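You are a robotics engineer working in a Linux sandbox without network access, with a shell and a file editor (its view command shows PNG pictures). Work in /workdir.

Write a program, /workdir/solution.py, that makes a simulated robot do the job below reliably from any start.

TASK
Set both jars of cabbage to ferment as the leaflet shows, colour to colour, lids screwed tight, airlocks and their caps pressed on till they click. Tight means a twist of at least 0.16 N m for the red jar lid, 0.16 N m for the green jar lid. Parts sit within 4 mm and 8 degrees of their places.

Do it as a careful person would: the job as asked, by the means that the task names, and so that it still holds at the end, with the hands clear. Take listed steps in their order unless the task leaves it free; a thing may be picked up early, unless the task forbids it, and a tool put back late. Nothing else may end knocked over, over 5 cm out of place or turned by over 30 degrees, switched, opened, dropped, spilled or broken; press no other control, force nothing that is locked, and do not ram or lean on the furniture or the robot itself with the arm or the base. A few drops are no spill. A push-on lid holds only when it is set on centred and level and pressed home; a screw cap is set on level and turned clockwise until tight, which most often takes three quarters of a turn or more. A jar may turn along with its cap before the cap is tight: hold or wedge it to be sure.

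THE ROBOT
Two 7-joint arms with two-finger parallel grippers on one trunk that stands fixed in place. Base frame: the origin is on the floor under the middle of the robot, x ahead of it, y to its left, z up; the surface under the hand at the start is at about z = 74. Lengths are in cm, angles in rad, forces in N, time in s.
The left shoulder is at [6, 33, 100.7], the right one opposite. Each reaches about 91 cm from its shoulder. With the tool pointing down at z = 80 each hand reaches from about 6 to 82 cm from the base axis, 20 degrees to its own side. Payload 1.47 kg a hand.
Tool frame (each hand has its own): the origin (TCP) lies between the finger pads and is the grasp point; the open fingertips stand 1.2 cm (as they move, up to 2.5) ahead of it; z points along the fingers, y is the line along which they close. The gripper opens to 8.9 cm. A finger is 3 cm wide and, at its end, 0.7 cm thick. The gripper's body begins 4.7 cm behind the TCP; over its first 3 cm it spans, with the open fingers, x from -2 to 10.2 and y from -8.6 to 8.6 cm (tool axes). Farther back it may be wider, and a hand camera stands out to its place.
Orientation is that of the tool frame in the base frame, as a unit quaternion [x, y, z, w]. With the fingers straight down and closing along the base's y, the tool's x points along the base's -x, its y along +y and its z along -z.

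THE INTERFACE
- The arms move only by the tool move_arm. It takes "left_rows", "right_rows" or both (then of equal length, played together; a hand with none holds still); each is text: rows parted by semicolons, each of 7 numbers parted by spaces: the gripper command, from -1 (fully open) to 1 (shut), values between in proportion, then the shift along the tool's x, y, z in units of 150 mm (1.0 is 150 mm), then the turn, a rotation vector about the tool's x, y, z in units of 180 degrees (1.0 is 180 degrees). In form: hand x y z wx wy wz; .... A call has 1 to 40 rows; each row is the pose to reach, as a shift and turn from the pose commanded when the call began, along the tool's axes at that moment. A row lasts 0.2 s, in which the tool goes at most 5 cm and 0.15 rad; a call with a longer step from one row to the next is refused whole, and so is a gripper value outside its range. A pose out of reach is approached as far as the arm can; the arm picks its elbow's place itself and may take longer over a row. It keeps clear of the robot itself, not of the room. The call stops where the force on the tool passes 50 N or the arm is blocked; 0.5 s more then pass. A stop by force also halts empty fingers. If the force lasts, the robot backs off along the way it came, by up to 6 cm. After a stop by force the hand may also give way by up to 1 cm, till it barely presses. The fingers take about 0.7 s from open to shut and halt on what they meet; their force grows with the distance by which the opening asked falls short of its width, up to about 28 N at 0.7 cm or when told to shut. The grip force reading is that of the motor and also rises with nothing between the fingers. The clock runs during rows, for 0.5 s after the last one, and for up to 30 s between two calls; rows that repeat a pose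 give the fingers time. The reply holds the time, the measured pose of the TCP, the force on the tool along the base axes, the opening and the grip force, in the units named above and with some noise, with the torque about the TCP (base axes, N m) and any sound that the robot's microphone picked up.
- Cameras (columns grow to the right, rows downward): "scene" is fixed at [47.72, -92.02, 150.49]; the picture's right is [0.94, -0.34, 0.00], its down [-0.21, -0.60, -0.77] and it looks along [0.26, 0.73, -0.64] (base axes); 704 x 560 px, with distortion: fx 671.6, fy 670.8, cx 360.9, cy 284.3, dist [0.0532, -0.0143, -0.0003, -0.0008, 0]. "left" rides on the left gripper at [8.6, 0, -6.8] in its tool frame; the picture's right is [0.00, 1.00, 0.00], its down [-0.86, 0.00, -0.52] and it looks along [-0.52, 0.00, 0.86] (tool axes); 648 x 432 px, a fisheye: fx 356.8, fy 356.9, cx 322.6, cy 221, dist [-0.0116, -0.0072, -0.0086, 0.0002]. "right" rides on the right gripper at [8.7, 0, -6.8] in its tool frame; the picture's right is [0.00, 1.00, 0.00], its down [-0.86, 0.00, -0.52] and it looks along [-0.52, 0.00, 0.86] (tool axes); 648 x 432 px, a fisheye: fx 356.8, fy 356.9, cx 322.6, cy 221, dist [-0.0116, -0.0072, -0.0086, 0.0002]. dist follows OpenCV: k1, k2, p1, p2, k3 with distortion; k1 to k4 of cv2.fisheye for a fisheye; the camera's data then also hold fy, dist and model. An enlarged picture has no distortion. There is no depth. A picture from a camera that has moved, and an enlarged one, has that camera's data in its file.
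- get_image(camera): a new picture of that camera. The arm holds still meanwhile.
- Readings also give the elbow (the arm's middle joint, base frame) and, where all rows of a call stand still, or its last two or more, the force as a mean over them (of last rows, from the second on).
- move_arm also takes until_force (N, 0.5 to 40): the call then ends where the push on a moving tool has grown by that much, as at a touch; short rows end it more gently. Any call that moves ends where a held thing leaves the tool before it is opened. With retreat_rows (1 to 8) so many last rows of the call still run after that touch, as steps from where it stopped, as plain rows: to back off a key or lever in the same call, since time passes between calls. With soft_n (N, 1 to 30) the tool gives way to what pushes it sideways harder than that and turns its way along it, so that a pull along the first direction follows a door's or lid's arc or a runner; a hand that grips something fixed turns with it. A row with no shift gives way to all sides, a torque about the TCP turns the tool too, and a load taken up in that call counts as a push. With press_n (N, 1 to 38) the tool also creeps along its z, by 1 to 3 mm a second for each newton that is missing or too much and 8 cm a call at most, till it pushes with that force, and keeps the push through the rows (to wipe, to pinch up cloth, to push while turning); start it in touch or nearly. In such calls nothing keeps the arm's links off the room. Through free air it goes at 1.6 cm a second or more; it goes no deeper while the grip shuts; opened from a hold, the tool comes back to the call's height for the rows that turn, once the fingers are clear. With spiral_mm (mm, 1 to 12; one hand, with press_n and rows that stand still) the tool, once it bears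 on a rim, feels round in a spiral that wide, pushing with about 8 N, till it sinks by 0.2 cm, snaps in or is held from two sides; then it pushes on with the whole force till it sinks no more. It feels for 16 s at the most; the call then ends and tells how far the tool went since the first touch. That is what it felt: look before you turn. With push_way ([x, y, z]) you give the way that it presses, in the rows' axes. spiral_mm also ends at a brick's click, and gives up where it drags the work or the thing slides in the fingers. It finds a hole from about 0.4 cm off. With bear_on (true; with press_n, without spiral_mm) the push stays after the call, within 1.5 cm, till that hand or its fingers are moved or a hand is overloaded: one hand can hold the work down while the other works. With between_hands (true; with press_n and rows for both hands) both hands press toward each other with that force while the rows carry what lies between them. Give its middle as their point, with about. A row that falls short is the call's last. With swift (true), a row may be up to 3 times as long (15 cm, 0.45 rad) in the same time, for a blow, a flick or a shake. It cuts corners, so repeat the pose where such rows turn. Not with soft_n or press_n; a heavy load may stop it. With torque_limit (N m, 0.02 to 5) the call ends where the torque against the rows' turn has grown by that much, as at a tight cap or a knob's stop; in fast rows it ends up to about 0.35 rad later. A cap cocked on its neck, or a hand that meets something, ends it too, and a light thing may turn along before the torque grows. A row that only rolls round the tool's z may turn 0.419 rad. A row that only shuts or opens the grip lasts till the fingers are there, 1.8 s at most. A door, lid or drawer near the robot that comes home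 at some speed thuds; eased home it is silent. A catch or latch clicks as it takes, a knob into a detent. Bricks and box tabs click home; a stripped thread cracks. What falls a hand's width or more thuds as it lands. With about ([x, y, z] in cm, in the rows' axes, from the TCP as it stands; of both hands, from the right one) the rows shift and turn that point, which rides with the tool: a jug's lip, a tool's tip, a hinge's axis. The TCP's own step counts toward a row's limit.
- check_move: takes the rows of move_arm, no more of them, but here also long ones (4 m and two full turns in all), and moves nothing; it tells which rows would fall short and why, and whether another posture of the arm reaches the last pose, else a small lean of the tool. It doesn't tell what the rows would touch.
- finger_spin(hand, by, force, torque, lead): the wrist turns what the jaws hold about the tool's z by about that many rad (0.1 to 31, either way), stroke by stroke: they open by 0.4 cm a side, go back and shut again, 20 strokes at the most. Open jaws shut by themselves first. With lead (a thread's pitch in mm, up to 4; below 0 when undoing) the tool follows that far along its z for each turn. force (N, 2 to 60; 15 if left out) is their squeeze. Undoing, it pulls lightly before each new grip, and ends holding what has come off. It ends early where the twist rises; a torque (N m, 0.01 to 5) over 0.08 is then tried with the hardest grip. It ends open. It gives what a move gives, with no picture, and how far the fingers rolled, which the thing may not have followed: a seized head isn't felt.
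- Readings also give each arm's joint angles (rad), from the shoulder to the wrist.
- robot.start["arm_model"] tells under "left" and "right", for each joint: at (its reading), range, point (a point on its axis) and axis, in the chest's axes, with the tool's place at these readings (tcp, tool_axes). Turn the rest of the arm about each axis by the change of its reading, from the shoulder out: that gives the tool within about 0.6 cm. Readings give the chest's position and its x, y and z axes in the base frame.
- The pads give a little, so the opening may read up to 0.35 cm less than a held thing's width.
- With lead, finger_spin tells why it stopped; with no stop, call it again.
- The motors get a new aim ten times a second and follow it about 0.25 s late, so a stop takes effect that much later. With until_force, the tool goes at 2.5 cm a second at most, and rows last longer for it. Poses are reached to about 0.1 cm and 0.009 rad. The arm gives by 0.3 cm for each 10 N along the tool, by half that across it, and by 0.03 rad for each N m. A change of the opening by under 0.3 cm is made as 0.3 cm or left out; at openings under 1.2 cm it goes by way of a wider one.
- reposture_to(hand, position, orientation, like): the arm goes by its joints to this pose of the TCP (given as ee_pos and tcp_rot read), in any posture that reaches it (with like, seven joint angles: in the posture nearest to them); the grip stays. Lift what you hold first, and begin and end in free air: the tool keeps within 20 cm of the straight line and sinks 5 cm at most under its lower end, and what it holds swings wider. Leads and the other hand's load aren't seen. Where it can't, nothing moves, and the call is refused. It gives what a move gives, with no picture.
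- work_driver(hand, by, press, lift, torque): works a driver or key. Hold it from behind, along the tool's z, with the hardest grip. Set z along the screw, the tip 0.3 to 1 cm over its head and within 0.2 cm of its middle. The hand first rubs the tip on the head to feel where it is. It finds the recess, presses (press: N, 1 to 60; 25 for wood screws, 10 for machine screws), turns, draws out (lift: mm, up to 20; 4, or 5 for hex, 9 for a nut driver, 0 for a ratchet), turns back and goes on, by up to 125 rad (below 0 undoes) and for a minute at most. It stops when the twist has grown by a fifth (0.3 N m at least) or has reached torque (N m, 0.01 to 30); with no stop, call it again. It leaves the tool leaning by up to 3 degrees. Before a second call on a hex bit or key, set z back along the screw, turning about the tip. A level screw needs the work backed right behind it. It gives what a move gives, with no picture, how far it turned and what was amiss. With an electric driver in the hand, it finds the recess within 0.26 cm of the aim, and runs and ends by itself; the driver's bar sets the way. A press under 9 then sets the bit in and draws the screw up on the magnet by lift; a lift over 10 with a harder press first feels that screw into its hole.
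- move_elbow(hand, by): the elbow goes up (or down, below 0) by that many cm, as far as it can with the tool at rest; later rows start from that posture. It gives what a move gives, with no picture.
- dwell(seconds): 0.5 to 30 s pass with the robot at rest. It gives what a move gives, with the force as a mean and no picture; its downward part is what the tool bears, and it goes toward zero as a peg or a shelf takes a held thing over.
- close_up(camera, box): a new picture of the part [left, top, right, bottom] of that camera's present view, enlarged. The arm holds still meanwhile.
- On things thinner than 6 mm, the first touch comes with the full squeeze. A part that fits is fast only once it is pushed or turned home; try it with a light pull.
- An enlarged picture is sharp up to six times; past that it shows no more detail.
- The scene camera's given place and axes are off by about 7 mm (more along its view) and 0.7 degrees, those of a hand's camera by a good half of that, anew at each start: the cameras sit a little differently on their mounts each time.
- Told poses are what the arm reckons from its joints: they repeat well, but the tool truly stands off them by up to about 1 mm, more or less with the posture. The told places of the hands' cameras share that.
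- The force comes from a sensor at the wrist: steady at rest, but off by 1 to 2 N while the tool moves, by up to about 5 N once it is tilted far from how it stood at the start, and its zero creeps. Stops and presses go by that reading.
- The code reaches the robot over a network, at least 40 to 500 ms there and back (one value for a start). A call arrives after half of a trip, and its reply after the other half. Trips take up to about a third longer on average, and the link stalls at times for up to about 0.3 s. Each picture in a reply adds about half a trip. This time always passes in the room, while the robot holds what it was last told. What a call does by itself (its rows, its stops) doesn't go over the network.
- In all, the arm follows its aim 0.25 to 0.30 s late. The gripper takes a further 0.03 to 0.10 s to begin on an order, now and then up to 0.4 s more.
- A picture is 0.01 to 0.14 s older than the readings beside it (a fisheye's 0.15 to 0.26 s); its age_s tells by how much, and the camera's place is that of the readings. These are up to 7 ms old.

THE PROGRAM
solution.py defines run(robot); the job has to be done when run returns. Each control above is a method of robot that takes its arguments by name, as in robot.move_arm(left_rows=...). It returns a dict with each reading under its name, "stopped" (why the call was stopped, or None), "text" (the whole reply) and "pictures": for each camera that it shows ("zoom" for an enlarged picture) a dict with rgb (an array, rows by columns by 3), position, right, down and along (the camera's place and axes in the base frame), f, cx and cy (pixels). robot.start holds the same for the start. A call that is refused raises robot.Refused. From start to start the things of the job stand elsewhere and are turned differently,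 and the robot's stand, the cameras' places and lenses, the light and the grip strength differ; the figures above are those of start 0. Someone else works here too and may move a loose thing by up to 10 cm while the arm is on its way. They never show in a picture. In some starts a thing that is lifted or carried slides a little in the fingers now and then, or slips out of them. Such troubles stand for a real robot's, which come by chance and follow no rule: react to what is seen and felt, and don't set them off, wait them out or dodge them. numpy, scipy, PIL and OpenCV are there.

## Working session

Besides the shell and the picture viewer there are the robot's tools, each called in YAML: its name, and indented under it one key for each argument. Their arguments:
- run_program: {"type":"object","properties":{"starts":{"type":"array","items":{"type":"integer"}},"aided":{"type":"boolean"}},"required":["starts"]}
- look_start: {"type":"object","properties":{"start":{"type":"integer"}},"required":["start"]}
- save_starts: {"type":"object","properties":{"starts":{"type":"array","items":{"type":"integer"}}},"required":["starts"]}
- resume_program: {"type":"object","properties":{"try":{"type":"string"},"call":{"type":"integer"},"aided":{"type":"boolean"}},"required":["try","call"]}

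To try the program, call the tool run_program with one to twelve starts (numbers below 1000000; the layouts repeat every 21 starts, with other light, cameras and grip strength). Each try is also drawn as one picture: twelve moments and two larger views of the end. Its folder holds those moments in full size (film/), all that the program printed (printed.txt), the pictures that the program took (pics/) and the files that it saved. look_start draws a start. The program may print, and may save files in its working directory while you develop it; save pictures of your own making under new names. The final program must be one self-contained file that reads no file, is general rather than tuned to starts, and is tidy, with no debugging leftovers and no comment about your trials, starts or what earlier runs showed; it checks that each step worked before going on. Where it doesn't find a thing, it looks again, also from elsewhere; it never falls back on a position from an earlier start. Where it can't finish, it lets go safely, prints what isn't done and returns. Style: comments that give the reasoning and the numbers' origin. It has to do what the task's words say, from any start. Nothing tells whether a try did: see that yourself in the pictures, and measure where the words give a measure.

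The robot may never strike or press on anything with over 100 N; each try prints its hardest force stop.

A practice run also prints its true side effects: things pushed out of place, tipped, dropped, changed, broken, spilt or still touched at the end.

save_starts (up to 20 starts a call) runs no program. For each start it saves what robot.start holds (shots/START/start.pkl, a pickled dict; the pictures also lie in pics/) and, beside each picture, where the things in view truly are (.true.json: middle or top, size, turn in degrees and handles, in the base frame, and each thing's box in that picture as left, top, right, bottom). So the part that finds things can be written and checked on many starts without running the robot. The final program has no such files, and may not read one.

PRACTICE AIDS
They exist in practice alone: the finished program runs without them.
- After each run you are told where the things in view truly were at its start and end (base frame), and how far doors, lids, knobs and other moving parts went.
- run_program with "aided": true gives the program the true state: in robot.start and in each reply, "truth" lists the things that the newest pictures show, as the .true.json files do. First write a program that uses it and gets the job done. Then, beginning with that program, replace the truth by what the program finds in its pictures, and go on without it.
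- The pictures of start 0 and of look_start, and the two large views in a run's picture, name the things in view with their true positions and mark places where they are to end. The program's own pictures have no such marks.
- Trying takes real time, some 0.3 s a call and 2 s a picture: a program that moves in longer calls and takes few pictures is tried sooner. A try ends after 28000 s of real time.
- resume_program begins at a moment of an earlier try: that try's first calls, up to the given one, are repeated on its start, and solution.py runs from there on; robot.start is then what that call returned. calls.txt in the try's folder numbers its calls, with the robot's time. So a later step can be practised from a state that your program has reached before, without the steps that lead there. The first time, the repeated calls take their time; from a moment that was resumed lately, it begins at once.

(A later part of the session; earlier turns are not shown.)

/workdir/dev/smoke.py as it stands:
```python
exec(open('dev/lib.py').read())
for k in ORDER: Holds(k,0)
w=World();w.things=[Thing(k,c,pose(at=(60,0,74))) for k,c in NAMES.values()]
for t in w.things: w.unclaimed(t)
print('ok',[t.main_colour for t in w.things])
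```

View /tmp/a.png

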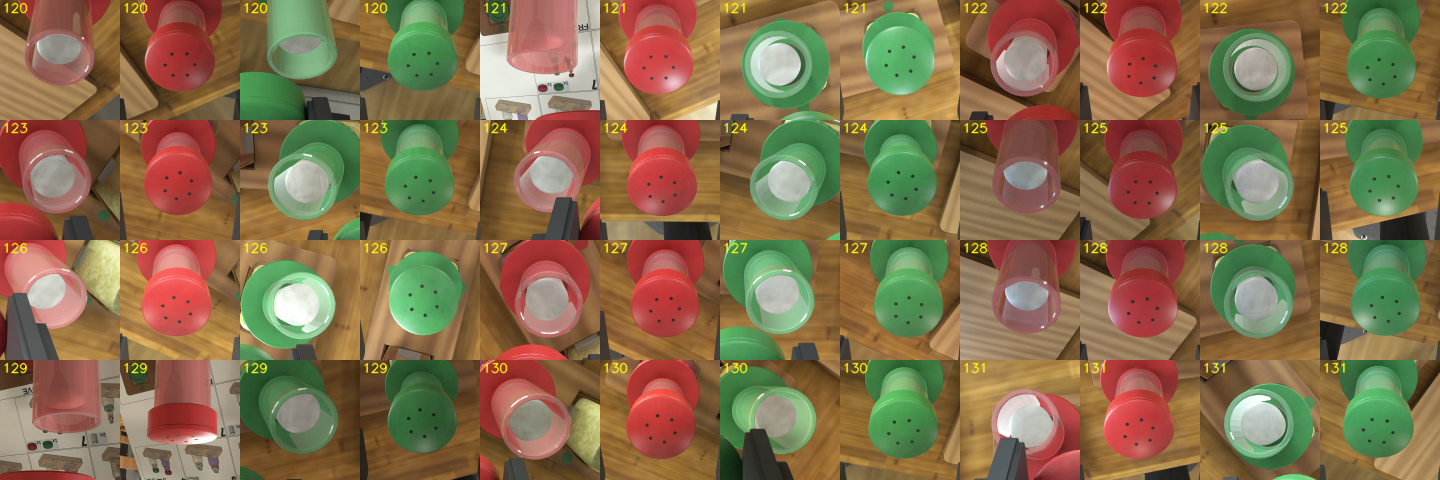

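```bash
cd /workdir && cat dev/build.sh && bash dev/build.sh final && wc solution.py && awk 'length>100' solution.py | wc -l && python3 dev/smoke.py; grep -n -i -E "truth|pickle|open\(|imwrite|trial|start [0-9]|debug|TODO|earlier run" solution.py
```

```text
# usage: build.sh [final] | build.sh 'STOP=("lid","red")' 'RESUME=("/workdir/runs/X/states.pkl",N)'
cd /workdir
if [ "$1" = final ]; then cat src/*.py > solution.py; else (cat src/*.py; echo; echo "STOP=RESUME=None;MAXSET=6"; for a in "$@"; do echo "$a"; done; cat dev/probe.py) > solution.py; fi
python3 -c "import ast;ast.parse(open('solution.py').read())"
 1919 12566 98283 solution.py
0
ok ['red', 'purple', 'pale', 'grey', 'grey', 'red', 'green', 'red', 'green', 'red', 'green', 'board', 'board', 'paper']
157:        # The wrist lies beside the tool's axis, so the roll has to be found by trial:
695:        rough, trials = [], []
705:                trials.append((T, score))
706:        return max(trials, key=lambda trial: trial[1], default=(None, 0))
737:        trials = [(T, agreed)] + [fit(thing, T @ thing.pivot @ R @ inverse(thing.pivot), views,
739:        T, agreed = fit(thing, max(trials, key=lambda trial: merit(trial[1]))[0], views, (0.3, 0.2))
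740:        if merit(agreed) < max(merit(trials[0][1]) + 2, 0):
744:        trial = fit(thing, flat, views, (0.6, 0.4, 0.2, 0.2), SLIDING)
746:        if merit(trial[1]) > (0.7 if standing_jar else 0.88) * merit(agreed):
747:            T, agreed = trial
```

```bash
cd /workdir && ls && ls src dev backup && cat dev/domes.py && cat dev/sum.sh
```

```text
backup
data
dev
pics
runs
shots
solution.py
src
start0
backup:
final_034.py
src_016
src_017
src_020
src_023
src_025
src_026
src_030
src_033
src_037
src_041

dev:
air.py
air2.py
air3.py
all.sh
build.sh
collect.py
det.py
det2.py
det3.py
dims.py
domes.py
ed.py
exp1.py
exp2.py
exp3.py
exp4.py
exp_base.py
kin0.py
lib.py
mh.py
mont.py
mouth.py
mouth2.py
plan.py
plan2.py
practice.py
probe.py
replay.py
right.py
right2.py
seg.sh
show.py
smoke.py
stats.py
sum.sh
wt.py

src:
a_geometry.py
b_calibrate.py
c_shapes.py
d_vision.py
e_search.py
f_world.py
g_plan.py
h_hand.py
i_eyes.py
j_job.py
"""usage: domes.py RUNPREFIX -> /tmp/a.png: for each try, both airlocks just before capping and both caps after."""
import sys,glob,re,cv2,numpy as np
sys.path.insert(0,'/workdir/dev');from mont import mont
ims=[]
for run in sorted(glob.glob(f'/workdir/runs/{sys.argv[1]}_*')):
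    calls=[l.split()[-1] for l in open(run+'/calls.txt')]
    zooms=sorted(glob.glob(run+'/pics/*_zoom.png'),key=lambda f:int(f.split('/')[-1].split('_')[0]))
    s=''.join('z' if c=='close_up' else '.' for c in calls);assert s.count('z')==len(zooms)
    for m in list(re.finditer('zzz',s))[-2:]:
        k=s[:m.start()].count('z')
        for f in(zooms[k-1],zooms[k+3]):
            im=cv2.resize(cv2.imread(f)[...,::-1],(120,120),interpolation=cv2.INTER_AREA).copy();cv2.putText(im,run.split('start')[1],(2,12),0,.42,(255,255,0),1,cv2.LINE_AA);ims.append(im)
mont(ims,'/tmp/a.png',12,120)
# usage: sum.sh RUNPREFIX : the noteworthy lines of each try
cd /workdir
for d in $(ls -d runs/$1_* | sort -V); do echo "## $d $(tail -1 $d/log.txt)"; grep -E "SETBACK|STOCK|ASIDE|LOOKOVER|NOT SIT|Error|GAVE|final False|PLAN.*None|thud|crack|passed its|blocked|INJECT" $d/log.txt | sed -E 's/ F .* w / w /' | cut -c1-${2:-120}; awk '/==== STEP/{if(n>2)printf "%s:%d probes; ",s,n; s=$5" "$6;n=0} /un=[37]( |$)/{n++} END{if(n>2)printf "%s:%d probes",s,n; print ""}' $d/log.txt | grep .; done
```

```bash
cd /workdir && sed -n 1,520p solution.py
```

```text
"""Sets two jars of cabbage to ferment, in the order of the leaflet.

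Each jar goes into the pocket with the dots of its colour; then come the weights, the lids,
the airlocks, the floats and the caps. Every step runs the same way:

1. find the part by fitting its outline to close pictures;
2. choose a hand and a hold that suit both its place and its seat;
3. measure the seat and the held part with the same camera, and lower the part to a touch;
4. screw a lid till the twist is felt, or press an airlock or a cap till the click is heard;
5. look whether the part sits.

Whatever goes otherwise is a setback: the hands are freed and the step is taken afresh.
Lengths are in cm, angles in rad and forces in N; poses are 4 x 4 matrices in the base frame.
Costs and their weights only rank choices against each other.
"""
import time
from collections import Counter, deque, namedtuple
from contextlib import contextmanager
from itertools import product

import cv2
import numpy as np
from scipy import ndimage
from scipy.optimize import least_squares
from scipy.spatial.transform import Rotation

TABLE = 74.0   # the height of its top, from the task
SIDE = {"left": 1, "right": -1}
UP = np.array([0.0, 0.0, 1.0])


# ---------------------------------------------------------------- geometry

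def unit(v):
    v = np.asarray(v, float)
    return v / np.maximum(np.linalg.norm(v, axis=-1, keepdims=True), 1e-12)


def pose(rot=np.eye(3), at=(0, 0, 0)):
    """4 x 4 pose; both arguments may be stacks."""
    rot, at = np.asarray(rot, float), np.asarray(at, float)
    out = np.zeros(np.broadcast_shapes(rot.shape[:-2], at.shape[:-1]) + (4, 4))
    out[..., :3, :3], out[..., :3, 3], out[..., 3, 3] = rot, at, 1
    return out


def turn(axis, angle):
    """Pose(s) turned about axis 0, 1 or 2."""
    angle = np.asarray(angle, float)
    i, j = (axis + 1) % 3, (axis + 2) % 3
    out = np.tile(np.eye(4), angle.shape + (1, 1))
    out[..., i, i] = out[..., j, j] = np.cos(angle)
    out[..., j, i], out[..., i, j] = np.sin(angle), -np.sin(angle)
    return out


def inverse(T):
    rot = np.swapaxes(T[..., :3, :3], -1, -2)
    return pose(rot, -(rot @ T[..., :3, 3:])[..., 0])


def shifted(T, by):
    return pose(T[..., :3, :3], T[..., :3, 3] + by)


def apply(T, points):
    """Points (n x 3) carried by pose(s) T."""
    return np.asarray(points, float) @ np.swapaxes(T[..., :3, :3], -1, -2) + T[..., None, :3, 3]


def nudge(v):
    """Pose from a shift and a rotation vector."""
    return pose(Rotation.from_rotvec(v[3:]).as_matrix(), v[:3])


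def offset(A, B):
    """Shift and rotation vector that lead from pose A to pose B, in A's axes."""
    D = inverse(A) @ B
    return np.r_[D[:3, 3], Rotation.from_matrix(D[:3, :3]).as_rotvec()]


def frame(z, x_hint, at=(0, 0, 0)):
    """Pose(s) with the given z axis and the x axis nearest to x_hint."""
    z = unit(z)
    y = unit(np.cross(z, x_hint))
    return pose(np.stack([np.cross(y, z), y, np.broadcast_to(z, y.shape)], -1), at)


def angle_between(a, b):
    return np.arccos(np.clip(np.sum(unit(a) * unit(b), -1), -1, 1))


def rosette(radius, count):
    """Level shifts: none, and then so many round a circle."""
    angles = np.linspace(0, 2 * np.pi, count, endpoint=False)
    return np.vstack([np.zeros(3), radius * turn(2, angles)[:, :3, 0]])


class Arm:
    """Kinematics of one arm with its third joint at zero.

    That keeps the elbow straight above the line from shoulder to wrist, so it
    never swings out toward whatever stands beside the robot. The link lengths
    are those of robot.start["arm_model"] with all joints turned to zero.
    """
    UPPER = np.array([5.25, 0, 29.3])
    FORE = np.array([-7.75, 0, 34.25])
    HAND = np.array([-7.6, 0, 24.7])
    FLIP = turn(2, np.pi)
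    STRETCH = 64.7   # shoulder to wrist; the straight arm measures 64.9

    def __init__(self, hand, start):
        self.shoulder = np.add(start["arm_model"][hand]["point"][0], start["chest position"])
        self.signs = np.where(np.arange(7) % 2, 1, -SIDE[hand])
        # No camera sees the room beside the robot, so the arms swing out no farther than the
        # parts make them. Both elbows' housings stand 13 cm out to the left.
        self.outward = {"left": 0.25, "right": 0.7}[hand]
        self.shunned = []   # postures on the way to which the arm has met something

    def allow(self, point):
        """Lets the arm swing far enough out to work at this point."""
        x, y, _ = point - self.shoulder
        self.outward = max(self.outward, 0.15 - self.signs[0] * np.arctan2(y, x))

    def forward(self, q):
        """Tool pose(s), elbow and wrist for joint angles q."""
        q = np.asarray(q) * self.signs
        elbow = (pose(at=self.shoulder) @ turn(2, q[..., 0]) @ turn(1, q[..., 1])
                 @ turn(2, q[..., 2]) @ pose(at=self.UPPER))
        wrist = elbow @ turn(1, q[..., 3]) @ pose(at=self.FORE)
        tool = (wrist @ turn(2, q[..., 4]) @ turn(1, q[..., 5]) @ pose(at=self.HAND)
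                @ turn(2, q[..., 6]) @ self.FLIP)
        return tool, elbow[..., :3, 3], wrist[..., :3, 3]

    def carry_wrist(self, T, roll):
        """For tool poses T and a roll of the last joint: heading, lift and elbow angle, the
        wrist's distance, and how far the wrist's hinge is from being square to the forearm."""
        upper, fore = np.linalg.norm(self.UPPER), np.linalg.norm(self.FORE)
        upper_lean, fore_lean = (np.arctan2(v[0], v[2]) for v in (self.UPPER, self.FORE))
        x, y, z, at = np.moveaxis(T[..., :3, :], (-1, -2), (0, 1))
        cos, sin = np.cos(roll), np.sin(roll)
        wrist = at - self.HAND[2] * z + self.HAND[0] * (x * cos - y * sin)
        hinge = x * sin + y * cos
        span = np.linalg.norm(wrist, axis=0)
        bend = np.arccos(np.clip((span**2 - upper**2 - fore**2) / (2 * upper * fore), -1, 1))
        heading = np.arctan2(wrist[1], wrist[0])
        lift = (np.arccos(wrist[2] / span) - upper_lean
                - np.arctan2(fore * np.sin(bend), upper + fore * np.cos(bend)))
        elbow = bend + upper_lean - fore_lean
        skew = (np.sin(lift + elbow) * (hinge[0] * np.cos(heading) + hinge[1] * np.sin(heading))
                + np.cos(lift + elbow) * hinge[2])
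        return heading, lift, elbow, span, skew

    def solve(self, T):
        """Joint angles for tool pose(s) T, and a strain: 0 at ease, inf out of reach."""
        shape, T = T.shape[:-2], shifted(T, -self.shoulder).reshape(-1, 4, 4)
        # The wrist lies beside the tool's axis, so the roll has to be found by trial:
        # a coarse scan for the skew's zeros, then the rule of false position.
        rolls = np.linspace(-2.85, 2.85, 13)
        skew = self.carry_wrist(T[:, None], rolls)[-1]
        which, k = np.nonzero((skew[:, :-1] > 0) != (skew[:, 1:] > 0))
        a, roll, at_a, at_roll = rolls[k], rolls[k + 1], skew[which, k], skew[which, k + 1]
        for _ in range(6):
            new = roll - at_roll * (roll - a) / (at_roll - at_a + 1e-15)
            heading, lift, elbow, span, skew = self.carry_wrist(T[which], new)
            crossed = (skew > 0) != (at_roll > 0)
            a, at_a = np.where(crossed, roll, a), np.where(crossed, at_roll, at_a / 2)
            roll, at_roll = new, skew
        M = turn(1, -lift - elbow) @ turn(2, -heading) @ T[which] @ self.FLIP @ turn(2, -roll)
        twist, nod = np.arctan2(-M[:, 0, 1], M[:, 1, 1]), np.arctan2(-M[:, 2, 0], M[:, 2, 2])
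        q = np.stack([heading, lift, 0 * lift, elbow, twist, nod, roll], -1) * self.signs
        # Well inside the joints' ranges, with the whole arm ahead of the trunk.
        fine = ((span < self.STRETCH) & (np.abs(skew) < 0.005) & (lift > -0.6) & (elbow < 2.75)
                & (q[:, 0] > -self.outward) & (q[:, 0] < 1.05) & (nod > -1.3) & (nod < 2.45)
                & (np.abs(twist) < np.where(nod > 0.5, 2.2, 1.3)))
        strain = (np.maximum(span - 62.5, 0) ** 2 * 0.2 + np.clip(0.6 - nod, 0, 0.6) * 2
                  + np.maximum(nod - 2.1, 0) * 2 + np.maximum(np.abs(roll) - 1.9, 0)
                  + np.maximum(np.abs(twist) - 1.0, 0) + 0.03 * np.abs(roll)
                  + sum(9 * (np.abs(q - bad).max(1) < 0.3) for bad in self.shunned))
        postures, strains = np.zeros((len(T), 7)), np.full(len(T), np.inf)
        order = np.flatnonzero(fine)[np.argsort(strain[fine])]
        solved, first = np.unique(which[order], return_index=True)
        postures[solved], strains[solved] = q[order[first]], strain[order[first]]
        return postures.reshape(*shape, 7), strains.reshape(shape)


class View:
    """A picture with its camera: pose T (x right, y down, z along) and lens."""

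    def __init__(self, picture, camera, carrier=None):
        self.camera, self.rgb = camera, picture["rgb"]
        self.gain = np.ones(3) / 255
        self.hidden = np.zeros(self.rgb.shape[:2], np.uint8)
        self.T = frame(picture["along"], picture["right"], picture["position"])
        self.carrier = self.T if carrier is None else carrier   # the tool that the camera rides on
        self.mount = inverse(self.carrier) @ self.T
        self.f = np.array([picture["f"], picture.get("fy", picture["f"])])
        self.centre = np.array([picture["cx"], picture["cy"]]) - 0.5   # told from the corner
        self.fisheye = picture.get("model") == "fisheye"
        self.dist = np.array(picture.get("dist", np.zeros(5)), float)
        self.size = np.array(self.rgb.shape[1::-1])

    def correct(self, error):
        """Take the camera's mounting error (a pose in its carrier's frame) into account."""
        self.T = self.carrier @ error @ self.mount
        return self

    def bend(self, local):
        """Pixels of points given in the camera's own axes."""
        k = self.dist
        if self.fisheye:
            r = np.maximum(np.hypot(local[..., 0], local[..., 1]), 1e-9)
            a = np.minimum(np.arctan2(r, local[..., 2]), 1.35)   # beyond the corners
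            b = a * a
            scale = a * (1 + b * (k[0] + b * (k[1] + b * (k[2] + b * k[3])))) / r
        else:
            depth = np.maximum(local[..., 2], 1e-3)
            b = np.minimum((local[..., 0] ** 2 + local[..., 1] ** 2) / depth**2, 1)
            scale = (1 + b * (k[0] + b * k[1])) / depth   # the tangential terms stay under a pixel
        return local[..., :2] * scale[..., None] * self.f + self.centre

    def project(self, points):
        return self.bend((np.asarray(points) - self.T[:3, 3]) @ self.T[:3, :3])

    def local_rays(self, pixels):
        K = np.array([[self.f[0], 0, self.centre[0]], [0, self.f[1], self.centre[1]], [0, 0, 1]])
        undistort = cv2.fisheye.undistortPoints if self.fisheye else cv2.undistortPoints
        flat = undistort(np.array(pixels, float).reshape(-1, 1, 2), K, self.dist)[:, 0]
        return unit(np.c_[flat, np.ones(len(flat))])

    def shows(self, pixels, margin=0):
        return np.all((pixels >= margin) & (pixels <= self.size - 1 - margin), -1)


# ------------------------------------------------------------- calibration

def calibrate(views):
    """Mounting error of each camera, from features that two pictures share.

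    The errors are chosen so that the two rays to a feature meet. Rolling the wrist
    between pictures reveals the sideways error; the height comes from the features
    that lie on the table top.
    """
    sift = cv2.SIFT_create(1500, contrastThreshold=0.01, enable_precise_upscale=True)
    matcher = cv2.BFMatcher()
    features, pairs = [], []
    for view in views:
        keys, codes = sift.detectAndCompute(cv2.cvtColor(view.rgb, cv2.COLOR_RGB2GRAY), None)
        features.append((view.local_rays(cv2.KeyPoint_convert(keys)), codes))
    for i, (rays, codes) in enumerate(features):
        for j, (other_rays, other_codes) in enumerate(features[:i]):
            pairs += [(i, j, *rays[a.queryIdx], *other_rays[a.trainIdx])
                      for a, b in matcher.knnMatch(codes, other_codes, 2)
                      if a.distance < 0.8 * b.distance]
    pairs = np.array(pairs)
    first, second = pairs[:, :2].astype(int).T
    places = {view.camera: pose(at=view.mount[:3, 3]) for view in views}

    def errors(x):
        return {camera: place @ nudge(v) @ inverse(place)
                for (camera, place), v in zip(places.items(), x.reshape(-1, 6))}

    def meeting(x):
        error = errors(x)
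        T = np.array([view.correct(error[view.camera]).T for view in views])
        a = (T[first, :3, :3] @ pairs[:, 2:5, None])[..., 0]
        b = (T[second, :3, :3] @ pairs[:, 5:8, None])[..., 0]
        base, normal = T[second, :3, 3] - T[first, :3, 3], np.cross(a, b)
        spread = np.linalg.norm(normal, axis=1) + 1e-9
        far = np.sum(np.cross(base, b) * normal, 1) / spread**2
        return np.sum(base * normal, 1) / spread, T[first, 2, 3] + far * a[:, 2] - TABLE, spread

    x = np.zeros(6 * len(places))
    expected = np.tile([0.5] * 3 + [0.008] * 3, len(places))   # as the robot's description says
    for gate in (3.0, 0.8, 0.35, 0.25):   # by which two rays may miss; it weeds out false matches
        gap, height, spread = meeting(x)
        matched = (np.abs(gap) < gate) & (height > -3) & (height < 28)
        on_table = matched & (np.abs(height) < 0.7) & (spread > 0.3) & (gate < 0.5)

        def residuals(x):
            gap, height, _ = meeting(x)
            r = np.r_[gap[matched], (height * spread)[on_table] * 2] * 4 / gate
            return np.r_[np.sign(r) * np.sqrt(np.log1p(r * r)) * gate * 2, x / expected]

        x = least_squares(residuals, x, x_scale=expected).x
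    meeting(x)
    return errors(x)


# ------------------------------------------------------------------ shapes

class Piece:
    """A convex piece: a rectangle of half sides `flats`, grown by a radius at each height.

    `colour` is what the cameras look for ("own": the colour of the set; "thin": the same, but
    see-through; None: clear glass or plain wood). A piece that `faces` some way shows from
    that side only.
    """

    def __init__(self, colour, profile, flats=(0, 0), at=(0, 0, 0), lean=0.0, faces=None):
        self.colour, self.flats, self.faces = colour, np.array(flats, float), faces
        self.place = pose(at=at) @ turn(0, lean)
        radii, heights = np.array(profile, float).T
        self.radius, self.low, self.high = radii.max(), heights.min(), heights.max()
        around = (np.arange(48) + 0.5) * np.pi / 24
        ring = np.c_[np.cos(around), np.sin(around)]
        self.points = apply(self.place, np.unique(np.vstack(
            [np.c_[np.sign(ring) * flats + r * ring, np.full(48, z)] for r, z in profile]), axis=0))
        self.solid = min(self.high - self.low, self.radius + self.flats.min()) > 0   # else a print
        self.within = inverse(self.place)

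    def distance(self, points):
        x, y, z = apply(self.within, points).T
        x, y = np.abs(x) - self.flats[0], np.abs(y) - self.flats[1]
        return corner(corner(x, y) - self.radius, np.maximum(z - self.high, self.low - z))


def corner(a, b):
    """Signed distance from a corner, given those from its two sides."""
    return np.hypot(np.maximum(a, 0), np.maximum(b, 0)) + np.minimum(np.maximum(a, b), 0)


# The set's parts as measured in enlarged pictures, in cm. Each has its origin in the
# middle of its foot and its z axis up when it is in use.
# A profile is a list of radii, each with its height.
POCKET = 6.2   # from the stand's middle, red at -x
BOARD = 1.6   # a board's thickness
SHAPES = {
    "jar": [Piece("cabbage", [(1.04, 0.6), (1.04, 10.1)], (1.67, 1.67)),
            Piece("cabbage", [(1.04, 10.1)], (1.67, 1.67), faces=UP),
            Piece(None, [(1.7, 0), (1.7, 11.0)], (1.3, 1.3)),
            Piece(None, [(2.65, 11.0), (2.65, 13.7)])]
           + [Piece(colour, [(0, low), (0, high)], (1.9, 0), (0, 3 * s, 0), faces=(0, s, 0))
              for colour, low, high in (("paper", 4.5, 7.0), ("own", 7.0, 7.5)) for s in (1, -1)],
    "weight": [Piece("grey", [(2.09, 0), (2.19, 0.1), (2.19, 1.06), (2.09, 1.16)]),
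               Piece("grey", [(0.1, 1.16), (0.1, 3.0), (0.01, 3.1)], (1.15, 0.26), faces=UP)],
    "lid": [Piece("own", [(2.98, 0.02), (2.98, 1.72), (2.88, 1.82)]),
            Piece("dark", [(0.95, 1.8), (0.95, 2.52), (0.85, 2.62)], faces=UP)],
    "airlock": [Piece("thin", [(0.78, 1.1), (1.6, 1.7), (1.58, 7.08)]),
                Piece("thin", [(0.29, 0), (0.42, 0.2), (0.42, 1.1)], faces=-UP)],
    "float": [Piece("grey", [(1.085, 0.03), (1.085, 3.77), (0.1, 3.9)])],
    # What shows of a float that is in its airlock.
    "dome": [Piece("grey", [(1.085, 3.7), (1.085, 3.77), (0.1, 3.9)])],
    "cap": [Piece("own", [(1.9, 0), (1.91, 1.3), (0.1, 1.44)])],
    "stand": [Piece(colour, [(0.7, 3.2)], at=(x, y, 0), faces=UP)
              for colour, x in (("red", -POCKET), ("green", POCKET)) for y in (-4.4, 4.4)]
             + [Piece(None, [(1.0, 0), (1.0, 3.2)], (11.5, 4.5))],
    "board": [Piece("board", [(1.5, 0), (1.5, BOARD)], (11.25, 13.5))],
    # The strip of table that it hides, the leaning sheet, and the prop behind it.
    "leaflet": [Piece("paper", [(0, 0.8)], (21, 5), (0, 5, 0), faces=-UP),
                Piece("paper", [(0.1, 0), (0.1, 30.5)], (20.9, 0), lean=-np.pi / 6),
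                Piece(None, [(0.1, 0), (0.1, 12)], (20.9, 5), (0, 14, 0))],
}
CABBAGE = {"red": "purple", "green": "pale"}
CUPS = ("float", "cap")   # open at the foot, and slightly domed on top
OVER = turn(0, np.pi)


class Thing:
    """Something on the table, of a kind in SHAPES, at the pose T."""

    def __init__(self, kind, colour=None, T=None):
        self.kind, self.colour, self.T = kind, colour, T
        self.fell = False
        self.pieces = SHAPES[kind]
        self.solids = [piece for piece in self.pieces if piece.solid]
        names = {"own": colour, "thin": f"thin {colour}", "cabbage": CABBAGE.get(colour)}
        self.marks = [(piece, names.get(piece.colour, piece.colour))
                      for piece in self.pieces if piece.colour]
        self.points = np.vstack([piece.points for piece in self.solids])
        self.middle = (self.points.min(0) + self.points.max(0)) / 2
        self.pivot = pose(at=(self.pieces[0].points.min(0) + self.pieces[0].points.max(0)) / 2)
        self.over = self.pivot @ OVER @ inverse(self.pivot)   # end for end, on the spot
        self.radius = np.linalg.norm(self.points - self.middle, axis=1).max()

    def __str__(self):
        return f"{self.colour} {self.kind}" if self.colour else self.kind

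    @property
    def main_colour(self):
        return self.marks[0][1].split()[-1]

    @property
    def centre(self):
        return apply(self.T, [self.middle])[0]

    def distance(self, points):
        local = apply(inverse(self.T), points)
        return np.min([piece.distance(local) for piece in self.solids], axis=0)


def tip_ahead(opening):
    """How far the fingertips stand ahead of the TCP; they swing on links of 5.5 cm."""
    return np.sqrt(5.5**2 - (opening / 2 - 0.9) ** 2) - 3.0


def finger_blocks(opening):
    """Corners of the pads and of the thicker parts behind them, in the tool frame."""
    tip, inner = tip_ahead(opening), opening / 2
    profiles = ((1.5, [(0, 0), (0.65, 0), (0, -4.5), (0.65, -4.5)]),
                (0.8, [(0, -1.4), (1.3, -1.4), (0, -5.5), (1.3, -5.5)]),
                (0.9, [(1.0, -3.8), (2.0, -4.2), (4.6, -7.5), (0.5, -8.0)]))
    return [np.array([(x, s * (inner + y), tip + z) for y, z in profile for x in (-half, half)])
            for half, profile in profiles for s in (1, -1)]


# ------------------------------------------------------------------ vision

# Hue ramps in degrees (none, full, full, none) once the table's colour is balanced.
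HUES = {"purple": (-80, -60, -14, -3), "red": (-14, -7, 11, 19), "wood": (14, 21, 39, 45),
        "pale": (41, 49, 72, 90), "green": (70, 92, 152, 168),
        # One see-through wall shifts the hue of the wood behind it by 10 to 20 degrees only.
        "thin red": (-14, -7, 18, 25), "thin green": (39, 47, 152, 168)}
TABLE_TINT = np.array([1.38, 1.0, 0.535])   # red, green and blue in neutral light
PAPER_TINT = np.array([1.03, 1.0, 0.945])


def likeness(rgb, colours):
    """How much each pixel (floats, 0 to 1) looks like each of the colours."""
    hue, saturation, value = cv2.split(cv2.cvtColor(rgb, cv2.COLOR_RGB2HSV))
    hue = np.where(hue > 240, hue - 360, hue)

    def ramp(x, none, full):
        return np.clip((x - none) / (full - none), 0, 1)

    def like(colour):
        if colour == "dark":
            return ramp(value, 0.45, 0.32) * ramp(saturation, 0.45, 0.3)
        if colour == "paper":
            return ramp(saturation, 0.34, 0.2) * ramp(value, 0.2, 0.3)
        if colour == "grey":   # cooler than the glare on wood
            return like("paper") * ramp(rgb[..., 2] / (rgb[..., 0] + 1e-3), 0.7, 0.9)
        if colour == "other":
            return 1 - like("wood")
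        if colour == "board":   # pinker than the table
            return like("wood") * ramp(rgb[..., 2] / (rgb[..., 1] + 1e-3), 0.55, 0.69)
        a, b, c, d = HUES[colour]
        return (np.minimum(ramp(hue, a, b), ramp(hue, d, c))
                * ramp(saturation, 0.12, 0.22) * ramp(value, 0.06, 0.12))

    return np.stack([like(colour) for colour in colours], -1)


def colours_at(view, pixels):
    pixels = np.float32(pixels)
    return np.float32(cv2.remap(view.rgb, pixels, None, cv2.INTER_LINEAR) * view.gain)


def white_balance(views):
    """A camera's colour gains. The table, which fills most of the pictures, tells them roughly;
    what then comes out nearly white, mostly the leaflet, tells them to a few per cent."""
    spots = np.stack(np.meshgrid(np.arange(46.0, 90), np.arange(-62.0, 50), [TABLE]), -1)[:, :, 0]
    table, bright = [], []
    for view in views:
        pixels = view.project(spots)
        x, y = pixels[view.shows(pixels)].astype(int).T
        table.append(view.rgb[y, x] + 1.0)
        coarse = cv2.blur(view.rgb, (4, 4))[::4, ::4]
        bright.append(coarse[(coarse[..., 1] > 75) & (coarse.max(-1) < 250)])
    table, bright = (rgb / rgb[:, 1:2] for rgb in map(np.vstack, (table, bright)))
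    table = table[table[:, 2] < np.percentile(table[:, 2], 40)]   # neither boards nor glare
    paper = np.median(table, 0) / TABLE_TINT * PAPER_TINT
    for _ in range(4):
        paper = np.median(np.vstack([paper, bright[np.abs(bright / paper - 1).max(1) < 0.2]]), 0)
    return PAPER_TINT / paper / 255


def cover(view, blocks):
    """Marks the parts of the picture that these convex sets of points hide."""
    for block in blocks:
        pixels = view.project((block[:, None] + block[::1 + len(block) // 8]).reshape(-1, 3) / 2)
        hull = cv2.convexHull(np.int32(np.clip(pixels, -5000, 5000)))
        cv2.fillConvexPoly(view.hidden, hull, 1)
        per_cm = view.f[0] / max(np.linalg.norm(block[0] - view.T[:3, 3]), 12)
        cv2.polylines(view.hidden, [hull], True, 1, 1 + int(0.4 * per_cm))


def in_sight(view, pixels):
    x, y = np.clip(pixels, 0, view.size - 1).astype(int).T
    return view.shows(pixels, 2) & (view.hidden[y, x].T == 0)


def outline(thing, T, view):
    """Points on the thing's outline as the view sees it, with outward normals and colours."""
    eye = (view.T[:3, 3] - T[:3, 3]) @ T[:3, :3]
    axes = T[:3, :3].T @ view.T[:3, :3]

    def flat(points):
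        local = (points - eye) @ axes
        return np.float32(local[:, :2] / np.maximum(local[:, 2:], 0.1))

    rims = []
    for index, (piece, _) in enumerate(thing.marks):
        in_front = piece.faces is not None and unit(eye - piece.points[0]) @ piece.faces > 0.3
        if in_front or piece.solid:
            hull = cv2.convexHull(flat(piece.points), returnPoints=False)[:, 0]
            rims.append((index, in_front, piece.points[np.r_[hull, hull[0]]]))
    out = []
    for index, in_front, rim in rims:
        along = np.r_[0, np.cumsum(np.linalg.norm(np.diff(flat(rim), axis=0), axis=1))]
        count = int(4 + 9 * np.sqrt(along[-1] * np.linalg.norm(eye - rim[0])))
        stops = np.interp((np.arange(count) + 0.5) / count * along[-1], along, np.arange(len(rim)))
        edge = np.minimum(stops.astype(int), len(rim) - 2)
        tangent = rim[edge + 1] - rim[edge]
        points = rim[edge] + tangent * (stops - edge)[:, None]
        inner = np.zeros(count, bool)   # behind another piece
        for other, _, other_rim in rims:
            if other != index and not in_front and thing.marks[other][0].solid:
                corners = flat(other_rim)
                side = unit(np.diff(corners, axis=0)) @ [[0, -1], [1, 0]]
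                inner |= np.all(flat(points) @ side.T < np.sum(corners[:-1] * side, 1) + 0.002, 1)
        out.append(np.c_[points, tangent, np.full(count, index), inner])
    out = np.vstack(out + [np.zeros((0, 8))])
    normals = unit(np.cross(out[:, 3:6], out[:, :3] - eye)) @ T[:3, :3].T
    points = apply(T, out[:, :3])
    keep = in_sight(view, view.project(points)) & (out[:, 7] == 0)
    return points[keep], normals[keep], out[keep, 6].astype(int)


def find_edges(thing, T, view, reach):
```

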